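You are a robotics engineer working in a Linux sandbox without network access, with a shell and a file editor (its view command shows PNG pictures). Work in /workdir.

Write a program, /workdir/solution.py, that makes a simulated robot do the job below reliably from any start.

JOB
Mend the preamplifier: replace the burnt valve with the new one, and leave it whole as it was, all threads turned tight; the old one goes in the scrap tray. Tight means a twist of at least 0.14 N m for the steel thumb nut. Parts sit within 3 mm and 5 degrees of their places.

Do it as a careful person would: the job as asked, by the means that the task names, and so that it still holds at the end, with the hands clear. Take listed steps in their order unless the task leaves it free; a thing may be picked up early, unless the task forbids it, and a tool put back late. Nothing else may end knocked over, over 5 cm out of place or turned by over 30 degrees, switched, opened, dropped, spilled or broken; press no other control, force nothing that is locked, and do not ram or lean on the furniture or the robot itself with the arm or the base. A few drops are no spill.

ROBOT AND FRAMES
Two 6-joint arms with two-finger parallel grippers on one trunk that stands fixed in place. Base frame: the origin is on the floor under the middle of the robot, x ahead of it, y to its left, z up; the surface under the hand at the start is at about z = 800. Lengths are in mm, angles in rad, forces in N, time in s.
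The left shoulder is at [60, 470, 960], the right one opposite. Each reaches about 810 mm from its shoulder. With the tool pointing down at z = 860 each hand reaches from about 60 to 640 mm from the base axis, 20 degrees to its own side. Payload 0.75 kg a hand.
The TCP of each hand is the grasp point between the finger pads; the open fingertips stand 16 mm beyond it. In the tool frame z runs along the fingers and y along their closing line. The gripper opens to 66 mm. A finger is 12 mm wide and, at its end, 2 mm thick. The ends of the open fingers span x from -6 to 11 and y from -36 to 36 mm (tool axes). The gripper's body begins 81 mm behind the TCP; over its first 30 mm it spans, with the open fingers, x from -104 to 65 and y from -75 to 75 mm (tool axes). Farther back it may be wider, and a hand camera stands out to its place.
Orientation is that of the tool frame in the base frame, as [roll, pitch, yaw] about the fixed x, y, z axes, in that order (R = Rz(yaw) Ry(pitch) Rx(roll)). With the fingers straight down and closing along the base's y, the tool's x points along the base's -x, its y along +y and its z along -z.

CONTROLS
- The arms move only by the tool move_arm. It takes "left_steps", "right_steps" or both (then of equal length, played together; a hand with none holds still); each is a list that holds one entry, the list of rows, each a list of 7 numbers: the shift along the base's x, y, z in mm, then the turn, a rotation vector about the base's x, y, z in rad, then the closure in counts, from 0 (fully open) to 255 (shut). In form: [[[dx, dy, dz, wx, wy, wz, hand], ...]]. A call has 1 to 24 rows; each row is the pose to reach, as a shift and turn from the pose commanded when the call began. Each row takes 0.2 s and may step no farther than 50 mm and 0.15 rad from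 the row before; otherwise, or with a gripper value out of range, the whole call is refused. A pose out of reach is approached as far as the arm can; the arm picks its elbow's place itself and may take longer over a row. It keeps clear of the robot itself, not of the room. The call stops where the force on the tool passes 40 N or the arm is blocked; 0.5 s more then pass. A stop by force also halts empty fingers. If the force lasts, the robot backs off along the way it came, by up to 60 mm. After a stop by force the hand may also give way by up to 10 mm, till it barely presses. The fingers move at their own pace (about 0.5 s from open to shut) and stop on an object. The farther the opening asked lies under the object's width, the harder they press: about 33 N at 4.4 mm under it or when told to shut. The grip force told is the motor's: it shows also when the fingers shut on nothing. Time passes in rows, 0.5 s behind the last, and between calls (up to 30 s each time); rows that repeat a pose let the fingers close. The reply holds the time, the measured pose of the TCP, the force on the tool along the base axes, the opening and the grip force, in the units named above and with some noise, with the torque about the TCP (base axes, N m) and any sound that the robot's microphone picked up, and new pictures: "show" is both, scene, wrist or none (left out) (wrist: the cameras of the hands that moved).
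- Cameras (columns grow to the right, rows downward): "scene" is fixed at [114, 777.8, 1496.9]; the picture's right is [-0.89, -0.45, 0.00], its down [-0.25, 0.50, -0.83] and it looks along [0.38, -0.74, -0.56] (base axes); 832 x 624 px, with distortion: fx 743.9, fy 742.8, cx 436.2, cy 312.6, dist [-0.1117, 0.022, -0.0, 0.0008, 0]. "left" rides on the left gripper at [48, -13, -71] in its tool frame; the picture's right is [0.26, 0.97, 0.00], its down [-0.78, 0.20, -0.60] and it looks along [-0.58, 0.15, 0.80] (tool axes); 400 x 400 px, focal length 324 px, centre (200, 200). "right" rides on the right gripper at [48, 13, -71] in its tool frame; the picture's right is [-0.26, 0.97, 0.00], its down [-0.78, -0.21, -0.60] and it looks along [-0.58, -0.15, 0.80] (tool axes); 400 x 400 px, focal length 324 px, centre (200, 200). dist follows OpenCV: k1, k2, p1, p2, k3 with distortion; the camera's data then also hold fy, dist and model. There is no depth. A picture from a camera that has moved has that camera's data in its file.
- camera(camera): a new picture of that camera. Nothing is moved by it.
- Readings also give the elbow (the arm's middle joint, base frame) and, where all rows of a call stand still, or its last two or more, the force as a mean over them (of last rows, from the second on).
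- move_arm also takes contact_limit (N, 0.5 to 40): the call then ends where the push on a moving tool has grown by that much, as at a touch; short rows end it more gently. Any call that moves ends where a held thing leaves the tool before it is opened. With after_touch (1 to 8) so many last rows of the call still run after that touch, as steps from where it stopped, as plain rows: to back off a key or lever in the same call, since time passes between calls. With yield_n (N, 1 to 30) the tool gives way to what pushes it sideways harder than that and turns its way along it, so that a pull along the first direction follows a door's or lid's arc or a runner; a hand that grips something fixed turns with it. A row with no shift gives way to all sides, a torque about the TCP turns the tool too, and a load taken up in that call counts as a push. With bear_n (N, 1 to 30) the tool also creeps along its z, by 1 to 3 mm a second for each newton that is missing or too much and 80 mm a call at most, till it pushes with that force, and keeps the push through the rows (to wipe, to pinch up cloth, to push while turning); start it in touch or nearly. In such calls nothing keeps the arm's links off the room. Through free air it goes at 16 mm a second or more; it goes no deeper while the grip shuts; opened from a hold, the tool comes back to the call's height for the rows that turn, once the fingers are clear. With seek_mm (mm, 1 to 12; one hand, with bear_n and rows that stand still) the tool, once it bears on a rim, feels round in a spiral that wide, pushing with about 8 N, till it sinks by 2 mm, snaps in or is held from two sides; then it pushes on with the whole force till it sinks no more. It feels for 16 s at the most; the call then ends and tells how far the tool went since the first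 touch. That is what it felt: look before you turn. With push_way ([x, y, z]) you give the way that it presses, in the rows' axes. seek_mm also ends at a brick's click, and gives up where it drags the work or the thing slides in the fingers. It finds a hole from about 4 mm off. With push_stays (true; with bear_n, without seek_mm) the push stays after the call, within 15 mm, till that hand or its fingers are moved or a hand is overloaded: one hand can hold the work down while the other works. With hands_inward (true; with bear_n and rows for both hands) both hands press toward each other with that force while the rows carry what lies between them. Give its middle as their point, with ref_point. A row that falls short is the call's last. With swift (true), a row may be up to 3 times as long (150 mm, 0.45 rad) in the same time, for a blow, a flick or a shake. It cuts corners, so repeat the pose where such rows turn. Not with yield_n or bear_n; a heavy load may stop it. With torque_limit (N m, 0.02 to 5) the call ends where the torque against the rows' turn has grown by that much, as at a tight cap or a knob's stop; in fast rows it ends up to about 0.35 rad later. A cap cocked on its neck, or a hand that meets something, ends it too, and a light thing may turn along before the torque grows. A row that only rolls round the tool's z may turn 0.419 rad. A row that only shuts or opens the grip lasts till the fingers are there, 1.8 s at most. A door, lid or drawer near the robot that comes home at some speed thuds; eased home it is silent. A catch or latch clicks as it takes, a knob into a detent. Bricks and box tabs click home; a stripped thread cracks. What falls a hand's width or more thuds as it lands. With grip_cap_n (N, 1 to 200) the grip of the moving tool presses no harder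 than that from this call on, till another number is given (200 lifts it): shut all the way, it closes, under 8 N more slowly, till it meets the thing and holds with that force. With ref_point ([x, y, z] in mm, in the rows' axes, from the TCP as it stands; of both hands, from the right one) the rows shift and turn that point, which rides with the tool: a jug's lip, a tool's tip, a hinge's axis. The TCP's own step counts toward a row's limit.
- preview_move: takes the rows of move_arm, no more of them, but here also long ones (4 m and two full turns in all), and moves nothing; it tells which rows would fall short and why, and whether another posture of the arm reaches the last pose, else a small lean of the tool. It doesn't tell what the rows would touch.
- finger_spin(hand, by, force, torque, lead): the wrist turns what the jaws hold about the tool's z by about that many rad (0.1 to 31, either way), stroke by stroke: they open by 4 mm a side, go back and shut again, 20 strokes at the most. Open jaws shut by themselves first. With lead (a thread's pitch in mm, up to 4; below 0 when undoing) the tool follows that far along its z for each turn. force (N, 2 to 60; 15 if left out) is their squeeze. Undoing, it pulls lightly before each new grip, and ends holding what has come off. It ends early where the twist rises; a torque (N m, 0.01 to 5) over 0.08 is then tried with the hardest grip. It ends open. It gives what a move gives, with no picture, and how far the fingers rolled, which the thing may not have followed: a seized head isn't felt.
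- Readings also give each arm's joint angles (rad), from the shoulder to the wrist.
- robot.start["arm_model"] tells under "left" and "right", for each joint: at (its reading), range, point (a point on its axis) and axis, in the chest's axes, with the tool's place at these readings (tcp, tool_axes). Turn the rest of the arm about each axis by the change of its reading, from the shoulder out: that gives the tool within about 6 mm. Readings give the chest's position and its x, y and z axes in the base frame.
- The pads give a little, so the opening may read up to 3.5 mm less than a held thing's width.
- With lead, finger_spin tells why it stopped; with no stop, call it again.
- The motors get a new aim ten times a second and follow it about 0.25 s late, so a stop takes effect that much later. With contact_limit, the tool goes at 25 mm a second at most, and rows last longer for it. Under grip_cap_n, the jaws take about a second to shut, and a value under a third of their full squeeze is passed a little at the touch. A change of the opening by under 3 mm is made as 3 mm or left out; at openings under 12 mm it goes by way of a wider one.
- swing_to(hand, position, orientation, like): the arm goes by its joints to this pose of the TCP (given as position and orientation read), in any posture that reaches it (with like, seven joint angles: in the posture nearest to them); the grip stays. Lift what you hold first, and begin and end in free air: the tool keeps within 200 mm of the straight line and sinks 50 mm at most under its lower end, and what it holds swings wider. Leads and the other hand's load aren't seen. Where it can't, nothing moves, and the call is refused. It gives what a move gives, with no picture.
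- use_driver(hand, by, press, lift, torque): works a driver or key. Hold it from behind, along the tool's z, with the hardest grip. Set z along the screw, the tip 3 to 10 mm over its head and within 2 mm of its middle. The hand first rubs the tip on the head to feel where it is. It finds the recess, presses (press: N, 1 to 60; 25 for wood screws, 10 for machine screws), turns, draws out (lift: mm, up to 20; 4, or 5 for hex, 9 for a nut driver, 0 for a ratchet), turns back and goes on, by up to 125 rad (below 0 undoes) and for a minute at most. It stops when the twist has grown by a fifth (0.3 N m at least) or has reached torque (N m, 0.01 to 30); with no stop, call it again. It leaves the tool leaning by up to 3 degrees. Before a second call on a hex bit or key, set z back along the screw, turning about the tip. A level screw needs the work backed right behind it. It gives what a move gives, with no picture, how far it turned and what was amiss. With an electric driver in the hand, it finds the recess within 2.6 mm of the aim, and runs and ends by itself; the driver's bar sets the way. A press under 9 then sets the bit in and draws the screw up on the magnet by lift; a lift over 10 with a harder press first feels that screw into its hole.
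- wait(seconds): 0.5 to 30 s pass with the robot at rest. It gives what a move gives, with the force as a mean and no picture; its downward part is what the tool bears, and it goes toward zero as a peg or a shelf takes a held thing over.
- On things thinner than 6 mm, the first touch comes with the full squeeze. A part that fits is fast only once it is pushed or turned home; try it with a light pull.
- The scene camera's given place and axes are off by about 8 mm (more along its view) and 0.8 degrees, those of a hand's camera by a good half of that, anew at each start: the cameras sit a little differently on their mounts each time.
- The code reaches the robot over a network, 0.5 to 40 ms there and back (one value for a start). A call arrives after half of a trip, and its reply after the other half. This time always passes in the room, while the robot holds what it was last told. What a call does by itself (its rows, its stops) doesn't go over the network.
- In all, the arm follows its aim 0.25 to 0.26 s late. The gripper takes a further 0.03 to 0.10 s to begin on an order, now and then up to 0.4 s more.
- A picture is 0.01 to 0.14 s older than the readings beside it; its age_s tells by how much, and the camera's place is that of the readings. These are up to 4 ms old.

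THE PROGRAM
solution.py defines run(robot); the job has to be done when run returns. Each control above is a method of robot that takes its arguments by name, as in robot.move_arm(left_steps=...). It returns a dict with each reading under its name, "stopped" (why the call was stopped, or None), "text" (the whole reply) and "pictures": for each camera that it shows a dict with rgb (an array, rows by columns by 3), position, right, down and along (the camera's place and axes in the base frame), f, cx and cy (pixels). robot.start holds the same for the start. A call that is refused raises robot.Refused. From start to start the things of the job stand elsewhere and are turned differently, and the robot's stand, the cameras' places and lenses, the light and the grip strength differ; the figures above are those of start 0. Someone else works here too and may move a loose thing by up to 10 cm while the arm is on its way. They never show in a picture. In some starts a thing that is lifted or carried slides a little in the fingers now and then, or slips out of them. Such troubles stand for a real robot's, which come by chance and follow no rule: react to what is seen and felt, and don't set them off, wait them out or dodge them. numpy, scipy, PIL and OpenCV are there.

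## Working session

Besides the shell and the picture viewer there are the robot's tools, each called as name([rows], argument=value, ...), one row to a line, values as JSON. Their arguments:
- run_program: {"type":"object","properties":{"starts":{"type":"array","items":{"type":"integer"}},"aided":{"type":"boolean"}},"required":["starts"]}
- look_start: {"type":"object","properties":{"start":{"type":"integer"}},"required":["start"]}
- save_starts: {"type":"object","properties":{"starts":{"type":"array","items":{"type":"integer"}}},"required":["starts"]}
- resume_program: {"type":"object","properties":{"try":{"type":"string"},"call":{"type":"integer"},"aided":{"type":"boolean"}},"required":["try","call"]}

Start 0 reads:
time_s: 0.0
left_position: [288.6, 204.9, 1109.2]
left_orientation: [3.133, -0.009, 3.14]
left_contact_force: [-0.1, 0.4, -0.5]
left_ft_torque: [0.01, -0.03, -0.02]
left_grip_width: 66.0
left_grip_force: 0.1
left_joint angles: [0.859, -0.009, 0.0, 1.419, 0.002, 1.747, 0.857]
left_elbow: [97.1, 427.0, 1260.9]
right_position: [270.5, -101.2, 1108.4]
right_orientation: [-3.13, -0.007, -3.136]
right_contact_force: [-0.2, 0.3, -0.5]
right_ft_torque: [-0.05, 0.01, 0.02]
right_grip_width: 66.0
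right_grip_force: 0.1
right_joint angles: [1.052, 0.267, 0.0, 1.052, 0.002, 1.836, 1.045]
right_elbow: [128.0, -350.9, 1234.2]
chest position: [0.1, -0.0, 959.9]
chest axes: [[1.0, 0.0, 0.0], [0.0, 1.0, 0.0], [0.0, 0.0, 1.0]]
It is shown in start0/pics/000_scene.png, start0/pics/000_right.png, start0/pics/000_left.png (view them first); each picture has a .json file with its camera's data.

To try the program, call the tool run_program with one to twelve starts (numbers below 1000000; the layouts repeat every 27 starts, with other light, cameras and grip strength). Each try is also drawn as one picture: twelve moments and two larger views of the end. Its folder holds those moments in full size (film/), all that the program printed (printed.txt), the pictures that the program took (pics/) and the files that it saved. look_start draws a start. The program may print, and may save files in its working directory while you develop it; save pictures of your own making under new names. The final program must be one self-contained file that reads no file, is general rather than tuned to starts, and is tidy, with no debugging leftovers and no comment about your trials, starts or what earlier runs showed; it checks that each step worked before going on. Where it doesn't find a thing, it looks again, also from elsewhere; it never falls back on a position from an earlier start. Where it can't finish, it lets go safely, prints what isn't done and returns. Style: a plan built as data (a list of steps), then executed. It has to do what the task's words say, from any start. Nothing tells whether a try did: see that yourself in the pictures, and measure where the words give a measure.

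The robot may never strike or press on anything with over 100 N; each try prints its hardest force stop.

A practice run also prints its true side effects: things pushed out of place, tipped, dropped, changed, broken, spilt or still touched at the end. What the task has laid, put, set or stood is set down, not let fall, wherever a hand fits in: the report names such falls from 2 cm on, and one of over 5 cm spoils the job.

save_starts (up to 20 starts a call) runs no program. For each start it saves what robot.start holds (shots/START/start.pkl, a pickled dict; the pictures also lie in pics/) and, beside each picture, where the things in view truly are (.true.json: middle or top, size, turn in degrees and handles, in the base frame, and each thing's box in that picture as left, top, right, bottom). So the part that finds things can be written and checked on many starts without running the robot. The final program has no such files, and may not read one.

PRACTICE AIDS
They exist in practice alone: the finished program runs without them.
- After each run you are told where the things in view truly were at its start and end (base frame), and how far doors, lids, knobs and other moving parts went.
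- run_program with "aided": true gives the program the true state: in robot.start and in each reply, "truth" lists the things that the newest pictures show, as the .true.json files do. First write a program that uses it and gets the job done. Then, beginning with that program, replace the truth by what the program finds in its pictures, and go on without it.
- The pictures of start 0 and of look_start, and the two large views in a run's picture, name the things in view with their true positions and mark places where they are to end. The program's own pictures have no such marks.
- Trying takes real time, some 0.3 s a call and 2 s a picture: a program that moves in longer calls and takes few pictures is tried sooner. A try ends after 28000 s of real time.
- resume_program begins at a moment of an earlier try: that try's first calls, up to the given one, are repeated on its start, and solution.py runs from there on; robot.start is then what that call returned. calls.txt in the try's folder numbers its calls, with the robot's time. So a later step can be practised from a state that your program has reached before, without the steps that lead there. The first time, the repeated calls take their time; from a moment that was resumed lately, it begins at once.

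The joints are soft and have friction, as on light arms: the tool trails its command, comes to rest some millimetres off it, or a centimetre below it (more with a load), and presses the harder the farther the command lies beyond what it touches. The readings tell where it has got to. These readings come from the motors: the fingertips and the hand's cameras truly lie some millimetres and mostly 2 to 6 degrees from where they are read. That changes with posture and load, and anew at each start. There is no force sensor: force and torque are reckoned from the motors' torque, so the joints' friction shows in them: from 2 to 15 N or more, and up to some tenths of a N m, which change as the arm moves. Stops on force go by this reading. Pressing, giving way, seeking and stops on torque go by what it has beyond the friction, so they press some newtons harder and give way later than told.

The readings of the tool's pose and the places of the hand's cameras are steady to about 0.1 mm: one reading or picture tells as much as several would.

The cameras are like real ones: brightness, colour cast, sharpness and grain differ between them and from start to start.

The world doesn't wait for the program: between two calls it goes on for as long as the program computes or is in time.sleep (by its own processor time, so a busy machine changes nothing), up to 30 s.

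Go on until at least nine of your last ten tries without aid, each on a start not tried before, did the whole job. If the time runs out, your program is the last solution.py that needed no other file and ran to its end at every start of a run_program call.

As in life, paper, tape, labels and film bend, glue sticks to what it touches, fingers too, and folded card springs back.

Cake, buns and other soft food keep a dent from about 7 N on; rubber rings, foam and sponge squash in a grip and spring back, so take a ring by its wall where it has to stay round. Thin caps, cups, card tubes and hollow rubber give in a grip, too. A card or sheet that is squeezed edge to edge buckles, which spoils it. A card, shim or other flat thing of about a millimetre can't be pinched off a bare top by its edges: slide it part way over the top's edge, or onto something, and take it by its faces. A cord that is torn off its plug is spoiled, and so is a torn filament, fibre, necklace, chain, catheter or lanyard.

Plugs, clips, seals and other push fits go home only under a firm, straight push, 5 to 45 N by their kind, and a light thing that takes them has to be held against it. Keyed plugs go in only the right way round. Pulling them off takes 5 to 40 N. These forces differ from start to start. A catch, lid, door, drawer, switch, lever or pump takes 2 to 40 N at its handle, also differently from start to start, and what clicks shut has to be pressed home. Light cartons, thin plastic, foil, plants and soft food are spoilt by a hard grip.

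```bash
cd /workdir; ls -laR . | head -50; for f in start0/pics/*.json; do echo $f; cat $f; echo; done; nproc; free -g; python3 -V; pip list 2>/dev/null | head -80
```

```text
.:
total 16
drwxr-xr-x  4 agent agent 4096 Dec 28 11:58 .
drwxr-xr-x 22 root  root  4096 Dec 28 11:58 ..
drwxr-xr-x  2 agent agent 4096 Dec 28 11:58 pics
drwxr-xr-x  3 agent agent 4096 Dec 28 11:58 start0

./pics:
total 8
drwxr-xr-x 2 agent agent 4096 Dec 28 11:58 .
drwxr-xr-x 4 agent agent 4096 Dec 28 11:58 ..

./start0:
total 12
drwxr-xr-x 3 agent agent 4096 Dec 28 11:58 .
drwxr-xr-x 4 agent agent 4096 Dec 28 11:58 ..
drwxr-xr-x 2 agent agent 4096 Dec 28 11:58 pics

./start0/pics:
total 1352
drwxr-xr-x 2 agent agent   4096 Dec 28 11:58 .
drwxr-xr-x 3 agent agent   4096 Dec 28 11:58 ..
-rw-r--r-- 1 agent agent    196 Jan  1  1970 000_left.json
-rw-r--r-- 1 agent agent 257335 Jan  1  1970 000_left.png
-rw-r--r-- 1 agent agent    196 Jan  1  1970 000_right.json
-rw-r--r-- 1 agent agent 242272 Jan  1  1970 000_right.png
-rw-r--r-- 1 agent agent    270 Jan  1  1970 000_scene.json
-rw-r--r-- 1 agent agent 860106 Jan  1  1970 000_scene.png
start0/pics/000_left.json
{"position": [241.8, 190.3, 1181.0], "right": [-0.2527, 0.9675, 0.0113], "down": [0.7818, 0.1974, 0.5913], "along": [0.5699, 0.1582, -0.8063], "f": 323.5, "cx": 200.0, "cy": 200.0, "age_s": 0.096}
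start0/pics/000_right.json
{"position": [223.4, -88.9, 1179.5], "right": [0.2523, 0.9676, -0.013], "down": [0.7805, -0.1956, 0.5938], "along": [0.572, -0.1599, -0.8046], "f": 323.5, "cx": 200.0, "cy": 200.0, "age_s": 0.107}
start0/pics/000_scene.json
{"position": [114.0, 777.8, 1496.9], "right": [-0.8905, -0.4549, 0.0], "down": [-0.2537, 0.4967, -0.83], "along": [0.3776, -0.7392, -0.5577], "f": 743.9, "cx": 436.2, "cy": 312.6, "fy": 742.8, "dist": [-0.1117, 0.022, -0.0, 0.0008, 0], "model": "radial", "age_s": 0.089}
2
               total        used        free      shared  buff/cache   available
Mem:               3           0           3           0           0           3
Swap:              0           0           0
Python 3.13.15
```

View /workdir/start0/pics/000_scene.png

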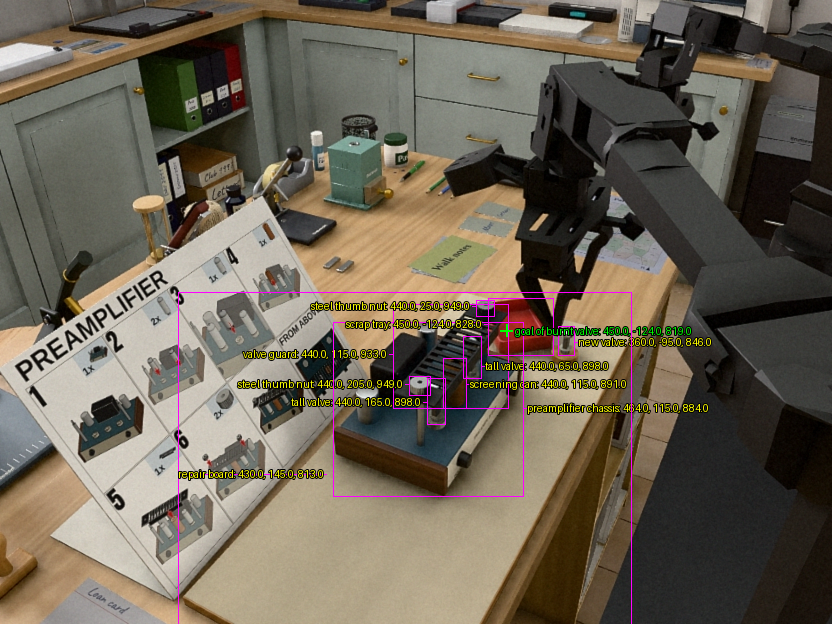

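View /workdir/start0/pics/000_right.png

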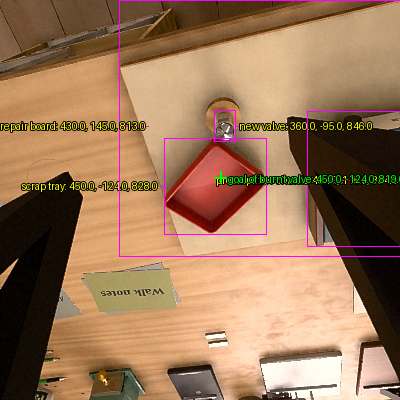

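View /workdir/start0/pics/000_left.png

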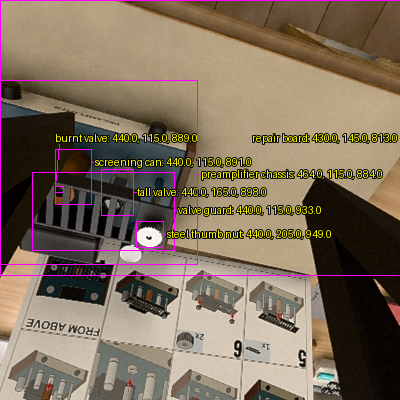

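save_starts(starts=[0,1,2,3,4,5,6,7,8,9,10,11,12,13,14,15,16,17,18,19])

```text
shots/0: start.pkl, pics/000_scene.true.json, pics/000_right.true.json, pics/000_left.true.json
shots/1: start.pkl, pics/000_scene.true.json, pics/000_right.true.json, pics/000_left.true.json
shots/2: start.pkl, pics/000_scene.true.json, pics/000_right.true.json, pics/000_left.true.json
shots/3: start.pkl, pics/000_scene.true.json, pics/000_right.true.json, pics/000_left.true.json
shots/4: start.pkl, pics/000_scene.true.json, pics/000_right.true.json, pics/000_left.true.json
shots/5: start.pkl, pics/000_scene.true.json, pics/000_right.true.json, pics/000_left.true.json
shots/6: start.pkl, pics/000_scene.true.json, pics/000_right.true.json, pics/000_left.true.json
shots/7: start.pkl, pics/000_scene.true.json, pics/000_right.true.json, pics/000_left.true.json
shots/8: start.pkl, pics/000_scene.true.json, pics/000_right.true.json, pics/000_left.true.json
shots/9: start.pkl, pics/000_scene.true.json, pics/000_right.true.json, pics/000_left.true.json
shots/10: start.pkl, pics/000_scene.true.json, pics/000_right.true.json, pics/000_left.true.json
shots/11: start.pkl, pics/000_scene.true.json, pics/000_right.true.json, pics/000_left.true.json
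shots/12: start.pkl, pics/000_scene.true.json, pics/000_right.true.json, pics/000_left.true.json
shots/13: start.pkl, pics/000_scene.true.json, pics/000_right.true.json, pics/000_left.true.json
shots/14: start.pkl, pics/000_scene.true.json, pics/000_right.true.json, pics/000_left.true.json
shots/15: start.pkl, pics/000_scene.true.json, pics/000_right.true.json, pics/000_left.true.json
shots/16: start.pkl, pics/000_scene.true.json, pics/000_right.true.json, pics/000_left.true.json
shots/17: start.pkl, pics/000_scene.true.json, pics/000_right.true.json, pics/000_left.true.json
shots/18: start.pkl, pics/000_scene.true.json, pics/000_right.true.json, pics/000_left.true.json
shots/19: start.pkl, pics/000_scene.true.json, pics/000_right.true.json, pics/000_left.true.json
```

save_starts(starts=[20,21,22,23,24,25,26])

```text
shots/20: start.pkl, pics/000_scene.true.json, pics/000_right.true.json, pics/000_left.true.json
shots/21: start.pkl, pics/000_scene.true.json, pics/000_right.true.json, pics/000_left.true.json
shots/22: start.pkl, pics/000_scene.true.json, pics/000_right.true.json, pics/000_left.true.json
shots/23: start.pkl, pics/000_scene.true.json, pics/000_right.true.json, pics/000_left.true.json
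shots/24: start.pkl, pics/000_scene.true.json, pics/000_right.true.json, pics/000_left.true.json
shots/25: start.pkl, pics/000_scene.true.json, pics/000_right.true.json, pics/000_left.true.json
shots/26: start.pkl, pics/000_scene.true.json, pics/000_right.true.json, pics/000_left.true.json
```

```bash
cd /workdir; ls shots/0 shots/0/pics; cat shots/0/pics/000_scene.true.json; echo; cat shots/0/pics/000_left.true.json; echo; python3 -c "
import pickle
d=pickle.load(open('shots/0/start.pkl','rb'))
for k,v in d.items():
    if k=='pictures':
        for c,p in v.items(): print(c,{a:(b if a!='rgb' else b.shape) for a,b in p.items()})
    else: print(k,':',v)
"; python3 -c "
import numpy, scipy, cv2, PIL; print(numpy.__version__, scipy.__version__, cv2.__version__, PIL.__version__)"
```

```text
shots/0:
pics
start.pkl

shots/0/pics:
000_left.json
000_left.png
000_left.true.json
000_right.json
000_right.png
000_right.true.json
000_scene.json
000_scene.png
000_scene.true.json
{"time_s": 0.0, "things": [{"name": "valve guard", "centre": [440.0, 115.0, 933.0], "size": [210.0, 52.0, 17.0], "yaw": -90.0, "tilt": 0, "foot_top_z": [925.0, 942.0], "box": [393, 304, 508, 408]}, {"name": "tall valve", "centre": [440.0, 165.0, 898.0], "size": [22.0, 22.0, 71.0], "yaw": -90.0, "tilt": 0, "foot_top_z": [862.0, 933.0], "box": [427, 378, 445, 424]}, {"name": "tall valve", "centre": [440.0, 65.0, 898.0], "size": [22.0, 22.0, 71.0], "yaw": -90.0, "tilt": 0, "foot_top_z": [862.0, 933.0], "box": [463, 336, 481, 378]}, {"name": "new valve", "centre": [360.0, -95.0, 846.0], "size": [20.0, 20.0, 53.0], "yaw": 90.0, "tilt": 0, "foot_top_z": [820.0, 873.0], "box": [558, 326, 574, 355]}, {"name": "screening can", "centre": [440.0, 115.0, 891.0], "size": [28.0, 28.0, 60.0], "yaw": -90.0, "tilt": 0, "foot_top_z":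 [861.0, 921.0], "box": [443, 358, 466, 408]}, {"name": "steel thumb nut", "centre": [440.0, 205.0, 949.0], "size": [22.0, 22.0, 14.0], "yaw": -90.0, "tilt": 0, "foot_top_z": [942.0, 956.0], "box": [409, 376, 430, 395]}, {"name": "steel thumb nut", "centre": [440.0, 25.0, 949.0], "size": [22.0, 22.0, 14.0], "yaw": -90.0, "tilt": 0, "foot_top_z": [942.0, 956.0], "box": [476, 300, 494, 316]}, {"name": "burnt valve", "centre": [440.0, 115.0, 889.0], "size": [20.0, 20.0, 53.0], "yaw": -90.0, "tilt": 0, "foot_top_z": [862.0, 915.0]}, {"name": "scrap tray", "top": [450.0, -124.0, 819.0], "size": [104.0, 79.0], "yaw": 130.0}, {"name": "preamplifier chassis", "centre": [464.0, 115.0, 884.0], "size": [240.0, 165.0, 138.0], "yaw": -90.0, "tilt": 0, "foot_top_z": [815.0, 953.0], "box": [333, 322, 523, 496]}, {"name": "scrap tray", "centre": [450.0, -124.0, 828.0], "size": [110.0, 85.0, 26.0], "yaw": 130.0, "tilt": 0, "foot_top_z": [815.0, 841.0], "box": [488, 298, 553, 355]}, {"name": "repair board", "centre": [430.0, 145.0, 813.0], "size": [680.0, 290.0, 27.0], "yaw": -90.0, "tilt": 0, "foot_top_z": [800.0, 827.0], "box": [178, 292, 631, 652]}]}
{"time_s": 0.0, "things": [{"name": "valve guard", "centre": [440.0, 115.0, 933.0], "size": [210.0, 52.0, 17.0], "yaw": -90.0, "tilt": 0, "foot_top_z": [925.0, 942.0], "box": [32, 172, 174, 250]}, {"name": "tall valve", "centre": [440.0, 165.0, 898.0], "size": [22.0, 22.0, 71.0], "yaw": -90.0, "tilt": 0, "foot_top_z": [862.0, 933.0], "box": [101, 169, 133, 215]}, {"name": "tall valve", "centre": [440.0, 65.0, 898.0], "size": [22.0, 22.0, 71.0], "yaw": -90.0, "tilt": 0, "foot_top_z": [862.0, 933.0]}, {"name": "new valve", "centre": [360.0, -95.0, 846.0], "size": [20.0, 20.0, 53.0], "yaw": 90.0, "tilt": 0, "foot_top_z": [820.0, 873.0]}, {"name":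 "screening can", "centre": [440.0, 115.0, 891.0], "size": [28.0, 28.0, 60.0], "yaw": -90.0, "tilt": 0, "foot_top_z": [861.0, 921.0], "box": [55, 149, 91, 204]}, {"name": "steel thumb nut", "centre": [440.0, 205.0, 949.0], "size": [22.0, 22.0, 14.0], "yaw": -90.0, "tilt": 0, "foot_top_z": [942.0, 956.0], "box": [136, 221, 163, 247]}, {"name": "steel thumb nut", "centre": [440.0, 25.0, 949.0], "size": [22.0, 22.0, 14.0], "yaw": -90.0, "tilt": 0, "foot_top_z": [942.0, 956.0]}, {"name": "burnt valve", "centre": [440.0, 115.0, 889.0], "size": [20.0, 20.0, 53.0], "yaw": -90.0, "tilt": 0, "foot_top_z": [862.0, 915.0], "box": [55, 186, 63, 192]}, {"name": "scrap tray", "top": [450.0, -124.0, 819.0], "size": [104.0, 79.0], "yaw": 130.0}, {"name": "preamplifier chassis", "centre": [464.0, 115.0, 884.0], "size": [240.0, 165.0, 138.0], "yaw": -90.0, "tilt": 0, "foot_top_z": [815.0, 953.0], "box": [0, 80, 197, 264]}, {"name": "scrap tray", "centre": [450.0, -124.0, 828.0], "size": [110.0, 85.0, 26.0], "yaw": 130.0, "tilt": 0, "foot_top_z": [815.0, 841.0]}, {"name": "repair board", "centre": [430.0, 145.0, 813.0], "size": [680.0, 290.0, 27.0], "yaw": -90.0, "tilt": 0, "foot_top_z": [800.0, 827.0], "box": [0, 0, 400, 275]}]}
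stopped : None
text : time_s: 0.0
left_position: [288.6, 204.9, 1109.2]
left_orientation: [3.133, -0.009, 3.14]
left_contact_force: [-0.1, 0.4, -0.5]
left_ft_torque: [0.01, -0.03, -0.02]
left_grip_width: 66.0
left_grip_force: 0.1
left_joint angles: [0.859, -0.009, 0.0, 1.419, 0.002, 1.747, 0.857]
left_elbow: [97.1, 427.0, 1260.9]
right_position: [270.5, -101.2, 1108.4]
right_orientation: [-3.13, -0.007, -3.136]
right_contact_force: [-0.2, 0.3, -0.5]
right_ft_torque: [-0.05, 0.01, 0.02]
right_grip_width: 66.0
right_grip_force: 0.1
right_joint angles: [1.052, 0.267, 0.0, 1.052, 0.002, 1.836, 1.045]
right_elbow: [128.0, -350.9, 1234.2]
chest position: [0.1, -0.0, 959.9]
chest axes: [[1.0, 0.0, 0.0], [0.0, 1.0, 0.0], [0.0, 0.0, 1.0]]
time_s : 0.0
left_position : [288.6, 204.9, 1109.2]
left_orientation : [3.133, -0.009, 3.14]
left_contact_force : [-0.1, 0.4, -0.5]
left_ft_torque : [0.01, -0.03, -0.02]
left_grip_width : 66.0
left_grip_force : 0.1
left_joint angles : [0.859, -0.009, 0.0, 1.419, 0.002, 1.747, 0.857]
left_elbow : [97.1, 427.0, 1260.9]
right_position : [270.5, -101.2, 1108.4]
right_orientation : [-3.13, -0.007, -3.136]
right_contact_force : [-0.2, 0.3, -0.5]
right_ft_torque : [-0.05, 0.01, 0.02]
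right_grip_width : 66.0
right_grip_force : 0.1
right_joint angles : [1.052, 0.267, 0.0, 1.052, 0.002, 1.836, 1.045]
right_elbow : [128.0, -350.9, 1234.2]
chest position : [0.1, -0.0, 959.9]
chest axes : [[1.0, 0.0, 0.0], [0.0, 1.0, 0.0], [0.0, 0.0, 1.0]]
scene {'position': array([ 114. ,  777.8, 1496.9]), 'right': array([-0.8905, -0.4549,  0.    ]), 'down': array([-0.2537,  0.4967, -0.83  ]), 'along': array([ 0.3776, -0.7392, -0.5577]), 'f': 743.9, 'cx': 436.2, 'cy': 312.6, 'fy': 742.8, 'dist': array([-0.1117,  0.022 , -0.    ,  0.0008,  0.    ]), 'model': 'radial', 'age_s': 0.089, 'rgb': (624, 832, 3)}
right {'position': array([ 223.4,  -88.9, 1179.5]), 'right': array([ 0.2523,  0.9676, -0.013 ]), 'down': array([ 0.7805, -0.1956,  0.5938]), 'along': array([ 0.572 , -0.1599, -0.8046]), 'f': 323.5, 'cx': 200.0, 'cy': 200.0, 'age_s': 0.107, 'rgb': (400, 400, 3)}
left {'position': array([ 241.8,  190.3, 1181. ]), 'right': array([-0.2527,  0.9675,  0.0113]), 'down': array([0.7818, 0.1974, 0.5913]), 'along': array([ 0.5699,  0.1582, -0.8063]), 'f': 323.5, 'cx': 200.0, 'cy': 200.0, 'age_s': 0.096, 'rgb': (400, 400, 3)}
arm_model : {'left': {'at': [0.8587, -0.0096, 0.00017, 1.41843, 0.0014, 1.74655, 0.85626], 'range': [[-3.05433, 3.05433], [-1.81514, 1.22173], [0.0, 0.0], [0.03491, 3.10669], [-3.05433, 3.05433], [-1.8326, 2.19911], [-3.05433, 3.05433]], 'point': [[60.0, 470.0, -48.1], [60.0, 470.0, 0.0], [60.0, 470.0, 0.0], [97.0, 427.1, 300.6], [226.0, 277.7, 332.8], [290.5, 203.0, 348.9], [289.5, 204.0, 244.2]], 'axis': [[0.0, 0.0, -1.0], [0.7569, 0.6535, 0.0], [0.0, 0.0, 0.0], [0.7569, 0.6535, 0.0], [-0.6449, 0.747, -0.1612], [0.7571, 0.6533, -0.0015], [0.0101, -0.0095, 0.9999]], 'slides': [False, False, False, False, False, False, False], 'tcp': [288.6, 204.9, 149.2], 'tool_axes':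 [[-1.0, 0.0018, 0.0093], [0.0019, 1.0, 0.0095], [-0.0093, 0.0095, -0.9999]]}, 'right': {'at': [1.05156, 0.26738, 0.00017, 1.05261, 0.00105, 1.83539, 1.04563], 'range': [[-3.05433, 3.05433], [-1.81514, 1.22173], [0.0, 0.0], [0.03491, 3.10669], [-3.05433, 3.05433], [-1.8326, 2.19911], [-3.05433, 3.05433]], 'point': [[60.0, -470.0, -48.0], [60.0, -470.0, 0.0], [60.0, -470.0, 0.0], [127.8, -351.3, 273.6], [224.0, -183.1, 323.2], [272.0, -99.0, 348.1], [271.2, -100.2, 243.3]], 'axis': [[0.0, 0.0, 1.0], [-0.8682, 0.4962, 0.0], [0.0, 0.0, 0.0], [-0.8682, 0.4962, 0.0], [0.4806, 0.8411, 0.2482], [-0.8684, 0.4959, 0.001], [-0.0078, -0.0115, -0.9999]], 'slides': [False, False, False, False, False, False, False], 'tcp': [270.5, -101.3, 148.3], 'tool_axes': [[-1.0, -0.0055, 0.007], [-0.0056, 0.9999, -0.0115], [-0.007, -0.0115, -0.9999]]}}
2.3.5 1.16.1 4.12.0 12.3.0
```

View /workdir/shots/0/pics/000_scene.png

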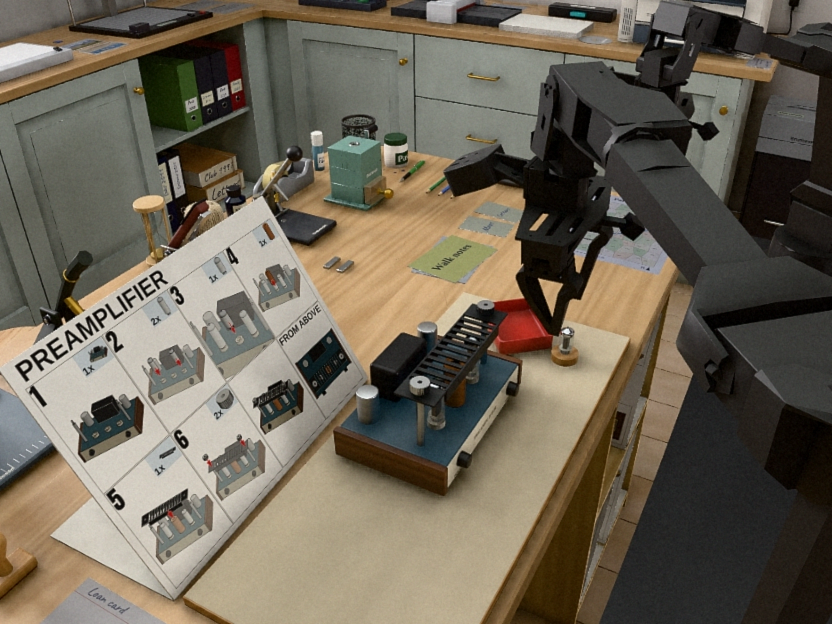

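```bash
cd /workdir; cat > summ.py <<'E'
import json,pickle
for s in range(27):
    t=json.load(open(f'shots/{s}/pics/000_scene.true.json'))['things']
    d=pickle.load(open(f'shots/{s}/start.pkl','rb'))
    print('==',s,'L',d['left_position'],'R',d['right_position'],'chest',d['chest position'],d['chest axes'][0],'cam',d['pictures']['scene']['position'])
    for x in t:
        if 'centre' in x: print('   ',x['name'],x['centre'],x['size'],x['yaw'],x['foot_top_z'], 'box' in x)
E
python3 summ.py | head -150
```

```text
== 0 L [288.6, 204.9, 1109.2] R [270.5, -101.2, 1108.4] chest [0.1, -0.0, 959.9] [1.0, 0.0, 0.0] cam [ 114.   777.8 1496.9]
    valve guard [440.0, 115.0, 933.0] [210.0, 52.0, 17.0] -90.0 [925.0, 942.0] True
    tall valve [440.0, 165.0, 898.0] [22.0, 22.0, 71.0] -90.0 [862.0, 933.0] True
    tall valve [440.0, 65.0, 898.0] [22.0, 22.0, 71.0] -90.0 [862.0, 933.0] True
    new valve [360.0, -95.0, 846.0] [20.0, 20.0, 53.0] 90.0 [820.0, 873.0] True
    screening can [440.0, 115.0, 891.0] [28.0, 28.0, 60.0] -90.0 [861.0, 921.0] True
    steel thumb nut [440.0, 205.0, 949.0] [22.0, 22.0, 14.0] -90.0 [942.0, 956.0] True
    steel thumb nut [440.0, 25.0, 949.0] [22.0, 22.0, 14.0] -90.0 [942.0, 956.0] True
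    burnt valve [440.0, 115.0, 889.0] [20.0, 20.0, 53.0] -90.0 [862.0, 915.0] False
    preamplifier chassis [464.0, 115.0, 884.0] [240.0, 165.0, 138.0] -90.0 [815.0, 953.0] True
    scrap tray [450.0, -124.0, 828.0] [110.0, 85.0, 26.0] 130.0 [815.0, 841.0] True
    repair board [430.0, 145.0, 813.0] [680.0, 290.0, 27.0] -90.0 [800.0, 827.0] True
== 1 L [315.8, 274.8, 1157.8] R [300.7, -470.5, 1156.7] chest [0.1, 0.1, 960.0] [1.0, 0.0, 0.0] cam [-193.5 -514.4 1668.5]
    valve guard [440.0, 165.0, 933.0] [210.0, 52.0, 17.0] -90.0 [925.0, 942.0] True
    tall valve [440.0, 215.0, 898.0] [22.0, 22.0, 71.0] -90.0 [862.0, 933.0] True
    tall valve [440.0, 115.0, 898.0] [22.0, 22.0, 71.0] -90.0 [862.0, 933.0] True
    new valve [360.0, -45.0, 846.0] [20.0, 20.0, 53.0] 90.0 [820.0, 873.0] True
    screening can [440.0, 165.0, 891.0] [28.0, 28.0, 60.0] -90.0 [861.0, 921.0] True
    steel thumb nut [440.0, 255.0, 949.0] [22.0, 22.0, 14.0] -90.0 [942.0, 956.0] True
    steel thumb nut [440.0, 75.0, 949.0] [22.0, 22.0, 14.0] -90.0 [942.0, 956.0] True
    preamplifier chassis [464.0, 165.0, 884.0] [240.0, 165.0, 138.0] -90.0 [815.0, 953.0] TrueTraceback (most recent call last):
  File "/workdir/summ.py", line 7, in <module>
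    if 'centre' in x: print('   ',x['name'],x['centre'],x['size'],x['yaw'],x['foot_top_z'], 'box' in x)
                                                        ~^^^^^^^^
KeyError: 'size'
```

```bash
cd /workdir; mkdir -p v; python3 -c "
import cv2,numpy as np
for k in range(3):
    ims=[cv2.resize(cv2.imread(f'shots/{s}/pics/000_scene.png'),(624,468),interpolation=cv2.INTER_AREA) for s in range(9*k,9*k+9)]
    for i,im in enumerate(ims): cv2.putText(im,str(9*k+i),(5,25),0,1,(0,255,255),2)
    cv2.imwrite(f'v/scenes{k}.png',np.vstack([np.hstack(ims[3*r:3*r+3]) for r in range(3)]))
"
```

```text
(no output)
```

View /workdir/v/scenes0.png

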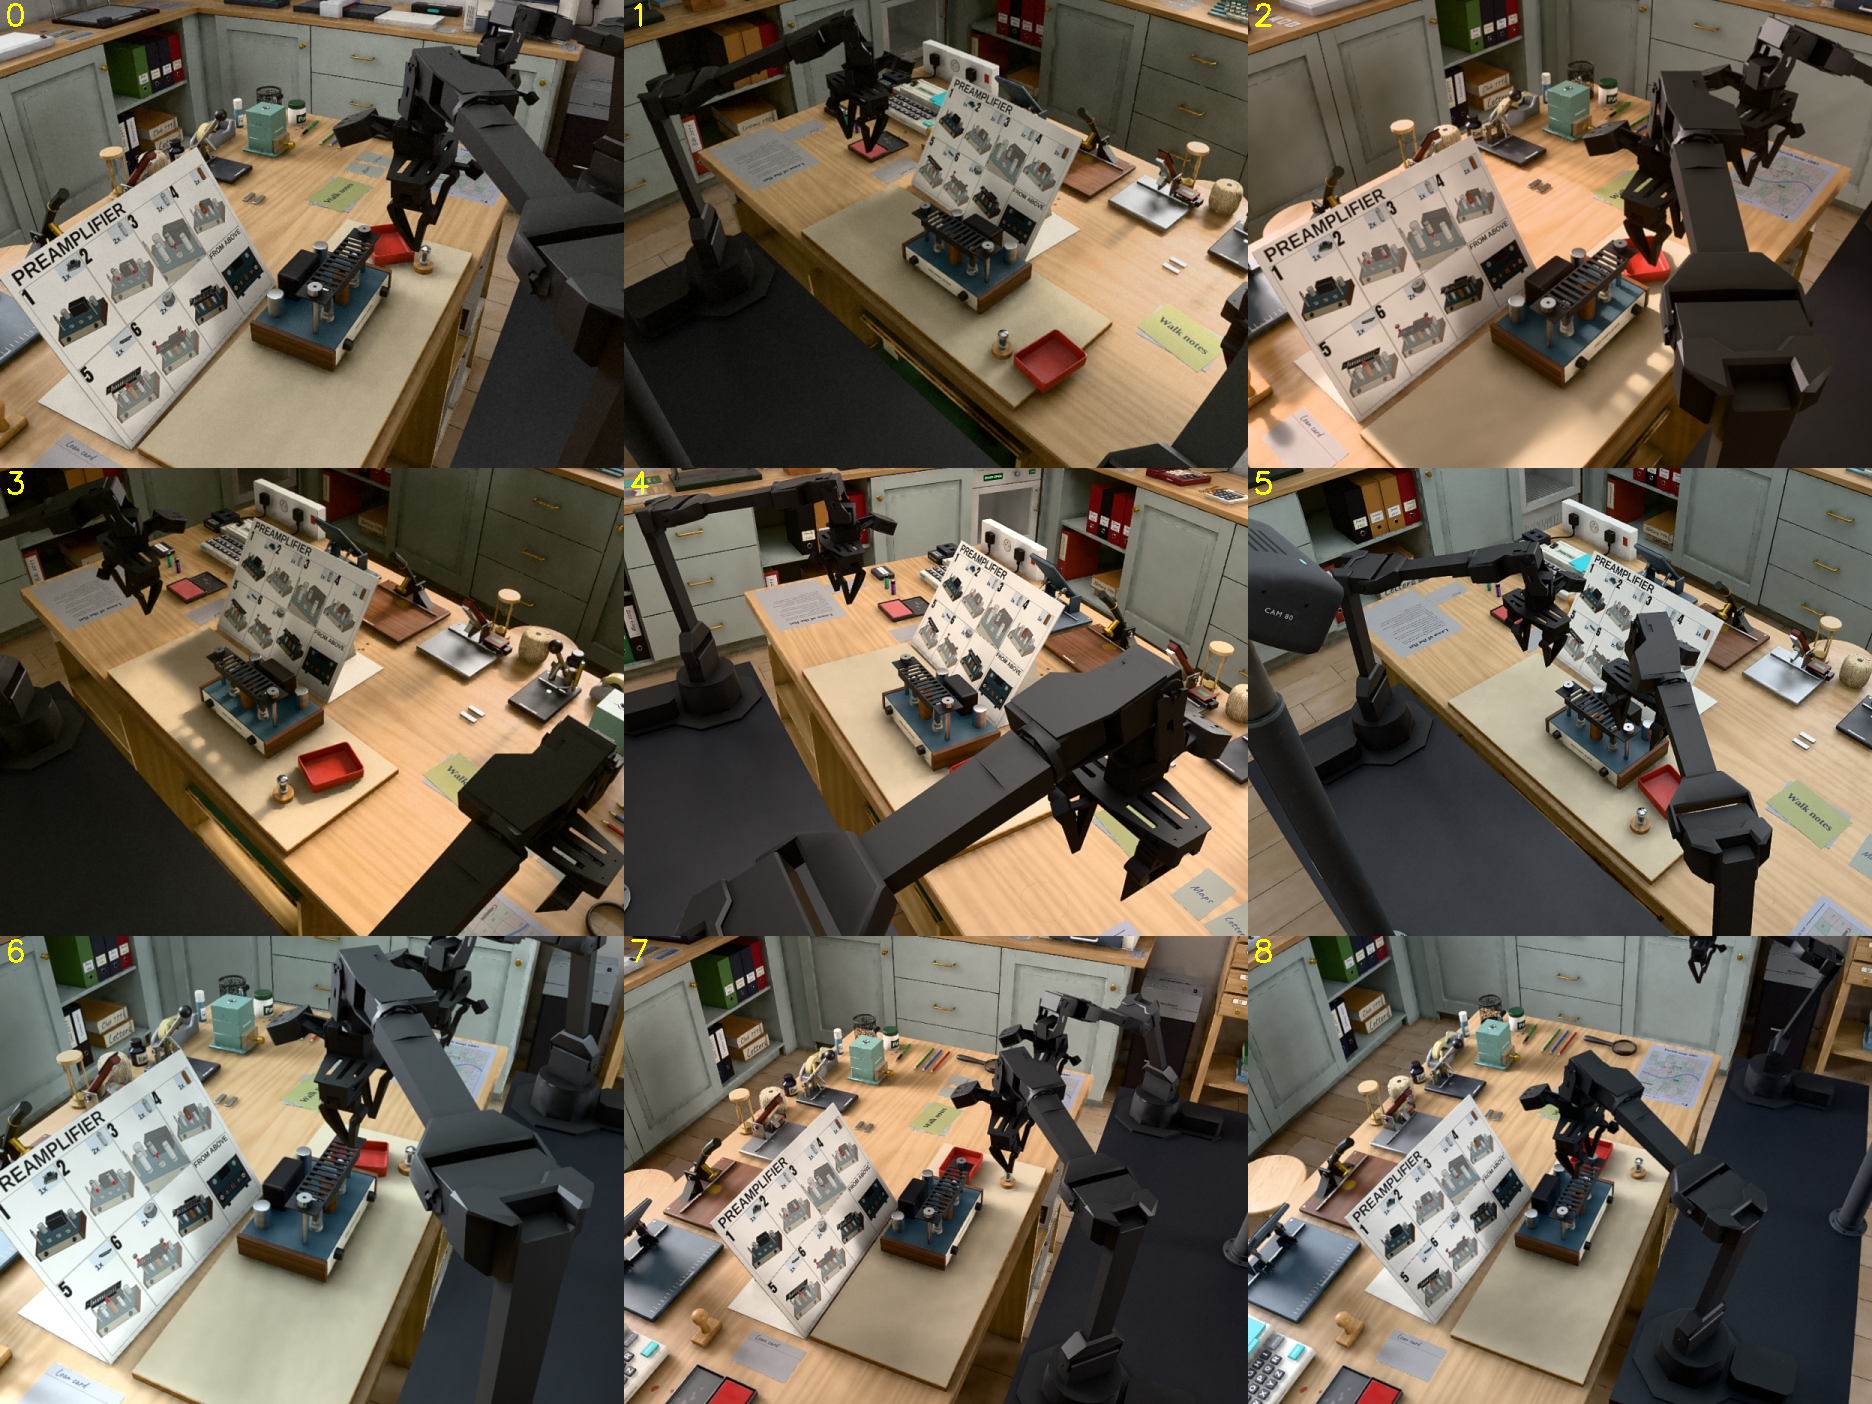

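```bash
cd /workdir; cat > summ.py <<'E'
import json,pickle
for s in range(27):
    t=[]
    for c in ('scene','left','right'):
        t+=json.load(open(f'shots/{s}/pics/000_{c}.true.json'))['things']
    d=pickle.load(open(f'shots/{s}/start.pkl','rb'))
    o={}
    for x in t:
        if 'centre' in x and 'size' in x: o.setdefault(x['name'],x)
    f=lambda n:(str([int(v) for v in o[n]['centre']])+' '+str(int(o[n]['yaw']))) if n in o else '-'
    print(s,'G',f('valve guard'),'N',f('new valve'),'T',f('scrap tray'),'B',f('repair board'),'L',[int(v) for v in d['left_position']],'R',[int(v) for v in d['right_position']],'cam',d['pictures']['scene']['position'].astype(int), d['left_orientation'],d['right_orientation'],d['chest position'])
names=set()
for s in range(27):
    for x in json.load(open(f'shots/{s}/pics/000_scene.true.json'))['things']:
        names.add((x['name'],str(x.get('size')),tuple(x.keys())))
for n in sorted(names): print(n)
E
python3 summ.py; cat shots/1/pics/000_scene.true.json
```

```text
0 G [440, 115, 933] -90 N [360, -95, 846] 90 T [450, -124, 828] 130 B [430, 145, 813] -90 L [288, 204, 1109] R [270, -101, 1108] cam [ 114  777 1496] [3.133, -0.009, 3.14] [-3.13, -0.007, -3.136] [0.1, -0.0, 959.9]
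1 G [440, 165, 933] -90 N [360, -45, 846] 90 T - B [430, 195, 813] -90 L [315, 274, 1157] R [300, -470, 1156] cam [-193 -514 1668] [3.135, -0.011, 3.14] [-3.14, -0.012, -3.14] [0.1, 0.1, 960.0]
2 G [440, 165, 933] -90 N [360, -45, 846] 90 T [469, -42, 828] -40 B [430, 195, 813] -90 L [294, 195, 1108] R [285, -45, 1107] cam [  19  706 1567] [3.131, -0.012, 3.138] [-3.127, -0.007, -3.136] [-0.0, 0.0, 960.0]
3 G [440, 215, 933] -90 N [360, 5, 846] 90 T - B [430, 245, 813] -90 L [285, 306, 1143] R [300, -470, 1156] cam [ -77 -573 1691] [3.135, -0.009, 3.14] [-3.14, -0.012, 3.136] [-0.1, -0.2, 960.0]
4 G [440, 165, 933] -90 N - T - B [430, 195, 813] -90 L [336, 308, 1108] R [300, -469, 1156] cam [ -11 -710 1594] [3.135, -0.012, -3.141] [3.14, -0.012, -3.141] [-0.0, 0.1, 959.9]
5 G [390, 115, 933] -90 N [310, -95, 846] 90 T [410, -80, 828] 77 B [380, 145, 813] -90 L [298, 190, 1108] R [276, -84, 1107] cam [-258 -533 1804] [3.131, -0.011, 3.14] [-3.128, -0.007, -3.14] [-0.1, 0.0, 960.2]
6 G [390, 65, 933] -90 N [310, -145, 846] 90 T [405, -128, 828] -164 B [380, 95, 813] -90 L [315, 160, 1108] R [270, -99, 1108] cam [ 112  741 1511] [3.129, -0.009, 3.138] [-3.129, -0.009, -3.136] [-0.0, -0.2, 960.1]
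7 G [440, 165, 933] -90 N [360, -45, 846] 90 T [490, -55, 828] 90 B [430, 195, 813] -90 L [290, 202, 1108] R [284, -50, 1107] cam [  74 1052 1792] [3.131, -0.009, 3.14] [-3.127, -0.007, -3.136] [-0.1, 0.1, 959.8]
8 G [390, 215, 933] -90 N [310, 5, 846] 90 T - B [380, 245, 813] -90 L [336, 321, 1133] R [300, -469, 1157] cam [  59 1056 1865] [3.135, -0.011, 3.14] [3.14, -0.01, 3.138] [-0.1, -0.1, 960.0]
9 G [390, 215, 933] -90 N [310, 5, 846] 90 T - B [380, 245, 813] -90 L [269, 321, 1192] R [300, -470, 1156] cam [  -4 1000 1976] [3.133, -0.009, -3.141] [3.14, -0.012, -3.14] [-0.0, 0.0, 960.0]
10 G [390, 115, 933] -90 N [310, -95, 846] 90 T [440, -105, 828] 90 B [380, 145, 813] -90 L [306, 177, 1108] R [286, -40, 1107] cam [-258 1055 1451] [3.131, -0.01, 3.138] [-3.127, -0.007, -3.138] [-0.0, 0.0, 960.2]
11 G [440, 115, 933] -90 N [360, -95, 846] 90 T [450, -100, 828] -20 B [430, 145, 813] -90 L [304, 180, 1108] R [280, -67, 1107] cam [  43  704 1520] [3.131, -0.011, 3.14] [-3.126, -0.008, -3.137] [0.1, -0.2, 959.8]
12 G [390, 115, 933] -90 N [310, -95, 846] 90 T [417, -103, 828] 114 B [380, 145, 813] -90 L [293, 197, 1109] R [285, -41, 1107] cam [ 154  924 1264] [3.133, -0.008, 3.14] [-3.127, -0.009, -3.137] [0.1, -0.0, 960.1]
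13 G [490, 165, 933] -90 N [410, -45, 846] 90 T [504, -68, 828] 81 B [480, 195, 813] -90 L [383, 325, 1108] R [285, -41, 1107] cam [ -78 -735 1624] [3.135, -0.012, 3.141] [-3.128, -0.007, -3.136] [0.1, -0.2, 959.9]
14 G [440, 165, 933] -90 N [360, -45, 846] 90 T [490, -55, 828] 90 B [430, 195, 813] -90 L [315, 275, 1109] R [285, -44, 1107] cam [  26 1145 1654] [3.131, -0.011, 3.14] [-3.128, -0.007, -3.138] [0.2, -0.0, 960.1]
15 G [390, 65, 933] -90 N [310, -145, 846] 90 T [440, -155, 828] 90 B [380, 95, 813] -90 L [268, 109, 1108] R [272, -96, 1107] cam [   8  619 1599] [3.128, -0.007, 3.138] [-3.128, -0.007, -3.138] [-0.1, 0.1, 960.2]
16 G [390, 65, 933] -90 N [310, -145, 846] 90 T [301, -225, 828] -88 B [380, 95, 813] -90 L [265, 114, 1131] R [268, -104, 1107] cam [ -32  653 1605] [3.13, -0.007, 3.138] [-3.13, -0.007, -3.14] [0.0, 0.0, 960.0]
17 G [490, 165, 933] -90 N [410, -45, 846] 90 T [514, -39, 828] -77 B [480, 195, 813] -90 L [292, 199, 1108] R [285, -46, 1106] cam [ 263  653 1717] [3.13, -0.009, 3.14] [-3.126, -0.007, -3.138] [0.0, -0.1, 960.0]
18 G [390, 15, 933] -90 N [310, -195, 846] 90 T [413, -198, 828] 71 B [380, 45, 813] -90 L [275, 84, 1107] R [267, -109, 1132] cam [ 118  -51 1841] [3.128, -0.007, 3.138] [-3.129, -0.007, -3.138] [-0.1, 0.0, 960.0]
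19 G [390, 165, 933] -90 N [310, -45, 846] 90 T [440, -55, 828] 90 B [380, 195, 813] -90 L [295, 194, 1108] R [286, -42, 1107] cam [ -88 1148 1596] [3.13, -0.009, 3.14] [-3.126, -0.007, -3.138] [0.1, -0.2, 960.0]
20 G [390, 65, 933] -90 N [310, -145, 846] 90 T [440, -155, 828] 90 B [380, 95, 813] -90 L [267, 108, 1136] R [276, -83, 1107] cam [ 153  774 1468] [3.127, -0.007, 3.138] [-3.127, -0.009, -3.138] [-0.0, 0.0, 960.1]
21 G [490, 165, 933] -90 N [410, -45, 846] 90 T [496, -86, 828] -97 B [480, 195, 813] -90 L [334, 251, 1108] R [279, -71, 1107] cam [ 272  775 1566] [3.131, -0.011, 3.14] [-3.128, -0.007, -3.138] [-0.1, -0.0, 959.8]
22 G [390, 165, 933] -90 N [310, -45, 846] 90 T [415, -46, 828] -15 B [380, 195, 813] -90 L [286, 209, 1140] R [300, -470, 1157] cam [   5 -608 1734] [3.131, -0.007, 3.14] [-3.14, -0.01, -3.141] [0.0, -0.1, 959.9]
23 G [440, 165, 933] -90 N [360, -45, 846] 90 T [437, -40, 828] -102 B [430, 195, 813] -90 L [336, 249, 1108] R [283, -52, 1106] cam [  14   51 2159] [3.131, -0.01, 3.14] [-3.126, -0.008, -3.136] [0.1, -0.2, 960.0]
24 G [490, 215, 933] -90 N [410, 5, 846] 90 T [404, -85, 828] -28 B [480, 245, 813] -90 L [289, 202, 1108] R [300, -470, 1156] cam [  -6 1016 1899] [3.131, -0.01, 3.138] [-3.14, -0.014, -3.141] [-0.1, -0.2, 959.9]
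25 G [390, 65, 933] -90 N [310, -145, 846] 90 T [411, -117, 828] -180 B [380, 95, 813] -90 L [259, 128, 1108] R [279, -72, 1106] cam [ 167  747 1519] [3.129, -0.007, 3.14] [-3.128, -0.007, -3.136] [0.0, 0.1, 959.9]
26 G [390, 65, 933] -90 N [310, -145, 846] 90 T [339, -238, 828] -127 B [380, 95, 813] -90 L [258, 129, 1107] R [274, -88, 1134] cam [ 115  763 1495] [3.128, -0.007, 3.14] [-3.129, -0.009, -3.135] [0.1, 0.0, 959.9]
('burnt valve', '[20.0, 20.0, 53.0]', ('name', 'centre', 'size', 'yaw', 'tilt', 'foot_top_z'))
('burnt valve', '[20.0, 20.0, 53.0]', ('name', 'centre', 'size', 'yaw', 'tilt', 'foot_top_z', 'box'))
('magnifying glass', '[190.0, 83.0, 18.0]', ('name', 'centre', 'size', 'yaw', 'tilt', 'foot_top_z', 'handles', 'box'))
('map sheet', 'None', ('name', 'centre', 'corners', 'top_z', 'own_corners', 'lies_open', 'box'))
('new valve', '[20.0, 20.0, 53.0]', ('name', 'centre', 'size', 'yaw', 'tilt', 'foot_top_z'))
('new valve', '[20.0, 20.0, 53.0]', ('name', 'centre', 'size', 'yaw', 'tilt', 'foot_top_z', 'box'))
('preamplifier chassis', '[240.0, 165.0, 138.0]', ('name', 'centre', 'size', 'yaw', 'tilt', 'foot_top_z', 'box'))
('preamplifier leaflet', '[420.0, 193.0, 265.0]', ('name', 'centre', 'size', 'yaw', 'tilt', 'foot_top_z', 'box'))
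('repair board', '[680.0, 290.0, 27.0]', ('name', 'centre', 'size', 'yaw', 'tilt', 'foot_top_z', 'box'))
('scrap tray', '[104.0, 79.0]', ('name', 'top', 'size', 'yaw'))
('scrap tray', '[110.0, 85.0, 26.0]', ('name', 'centre', 'size', 'yaw', 'tilt', 'foot_top_z', 'box'))
('screening can', '[28.0, 28.0, 60.0]', ('name', 'centre', 'size', 'yaw', 'tilt', 'foot_top_z', 'box'))
('steel thumb nut', '[22.0, 22.0, 14.0]', ('name', 'centre', 'size', 'yaw', 'tilt', 'foot_top_z'))
('steel thumb nut', '[22.0, 22.0, 14.0]', ('name', 'centre', 'size', 'yaw', 'tilt', 'foot_top_z', 'box'))
('tall valve', '[22.0, 22.0, 71.0]', ('name', 'centre', 'size', 'yaw', 'tilt', 'foot_top_z'))
('tall valve', '[22.0, 22.0, 71.0]', ('name', 'centre', 'size', 'yaw', 'tilt', 'foot_top_z', 'box'))
('valve guard', '[210.0, 52.0, 17.0]', ('name', 'centre', 'size', 'yaw', 'tilt', 'foot_top_z', 'box'))
{"time_s": 0.0, "things": [{"name": "valve guard", "centre": [440.0, 165.0, 933.0], "size": [210.0, 52.0, 17.0], "yaw": -90.0, "tilt": 0, "foot_top_z": [925.0, 942.0], "box": [384, 271, 505, 349]}, {"name": "tall valve", "centre": [440.0, 215.0, 898.0], "size": [22.0, 22.0, 71.0], "yaw": -90.0, "tilt": 0, "foot_top_z": [862.0, 933.0], "box": [413, 296, 427, 331]}, {"name": "tall valve", "centre": [440.0, 115.0, 898.0], "size": [22.0, 22.0, 71.0], "yaw": -90.0, "tilt": 0, "foot_top_z": [862.0, 933.0], "box": [458, 326, 472, 362]}, {"name": "new valve", "centre": [360.0, -45.0, 846.0], "size": [20.0, 20.0, 53.0], "yaw": 90.0, "tilt": 0, "foot_top_z": [820.0, 873.0], "box": [497, 439, 513, 468]}, {"name": "screening can", "centre": [440.0, 165.0, 891.0], "size": [28.0, 28.0, 60.0], "yaw": -90.0, "tilt": 0, "foot_top_z": [861.0, 921.0], "box": [433, 312, 451, 353]}, {"name": "steel thumb nut", "centre": [440.0, 255.0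, 949.0], "size": [22.0, 22.0, 14.0], "yaw": -90.0, "tilt": 0, "foot_top_z": [942.0, 956.0], "box": [394, 270, 409, 283]}, {"name": "steel thumb nut", "centre": [440.0, 75.0, 949.0], "size": [22.0, 22.0, 14.0], "yaw": -90.0, "tilt": 0, "foot_top_z": [942.0, 956.0], "box": [477, 322, 493, 338]}, {"name": "scrap tray", "top": [400.0, -126.0, 819.0], "size": [104.0, 79.0], "yaw": -7.0}, {"name": "preamplifier chassis", "centre": [464.0, 165.0, 884.0], "size": [240.0, 165.0, 138.0], "yaw": -90.0, "tilt": 0, "foot_top_z": [815.0, 953.0], "box": [370, 279, 544, 419]}, {"name": "map sheet", "centre": [400.0, -530.0, 800.0], "corners": [[295.0, -381.0, 800.0], [295.0, -678.0, 800.0], [505.0, -678.0, 800.0], [505.0, -381.0, 800.0]], "top_z": 801.0, "own_corners": [[505.0, -381.0, 800.0], [295.0, -381.0, 800.0], [295.0, -678.0, 800.0], [505.0, -678.0, 800.0]], "lies_open": 1.0, "box": [796, 598, 879, 648]}, {"name": "repair board", "centre": [430.0, 195.0, 813.0], "size": [680.0, 290.0, 27.0], "yaw": -90.0, "tilt": 0, "foot_top_z": [800.0, 827.0], "box": [236, 244, 652, 548]}]}
```

```bash
cd /workdir; python3 -c "
import cv2,numpy as np
im=cv2.imread('shots/0/pics/000_scene.png')
a=cv2.resize(im[280:510,320:620],None,fx=5,fy=5,interpolation=cv2.INTER_CUBIC)
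cv2.imwrite('v/a.png',a)
a=cv2.resize(im[190:600,0:380],None,fx=3.5,fy=3.5,interpolation=cv2.INTER_CUBIC)
cv2.imwrite('v/b.png',a)
"
```

```text
(no output)
```

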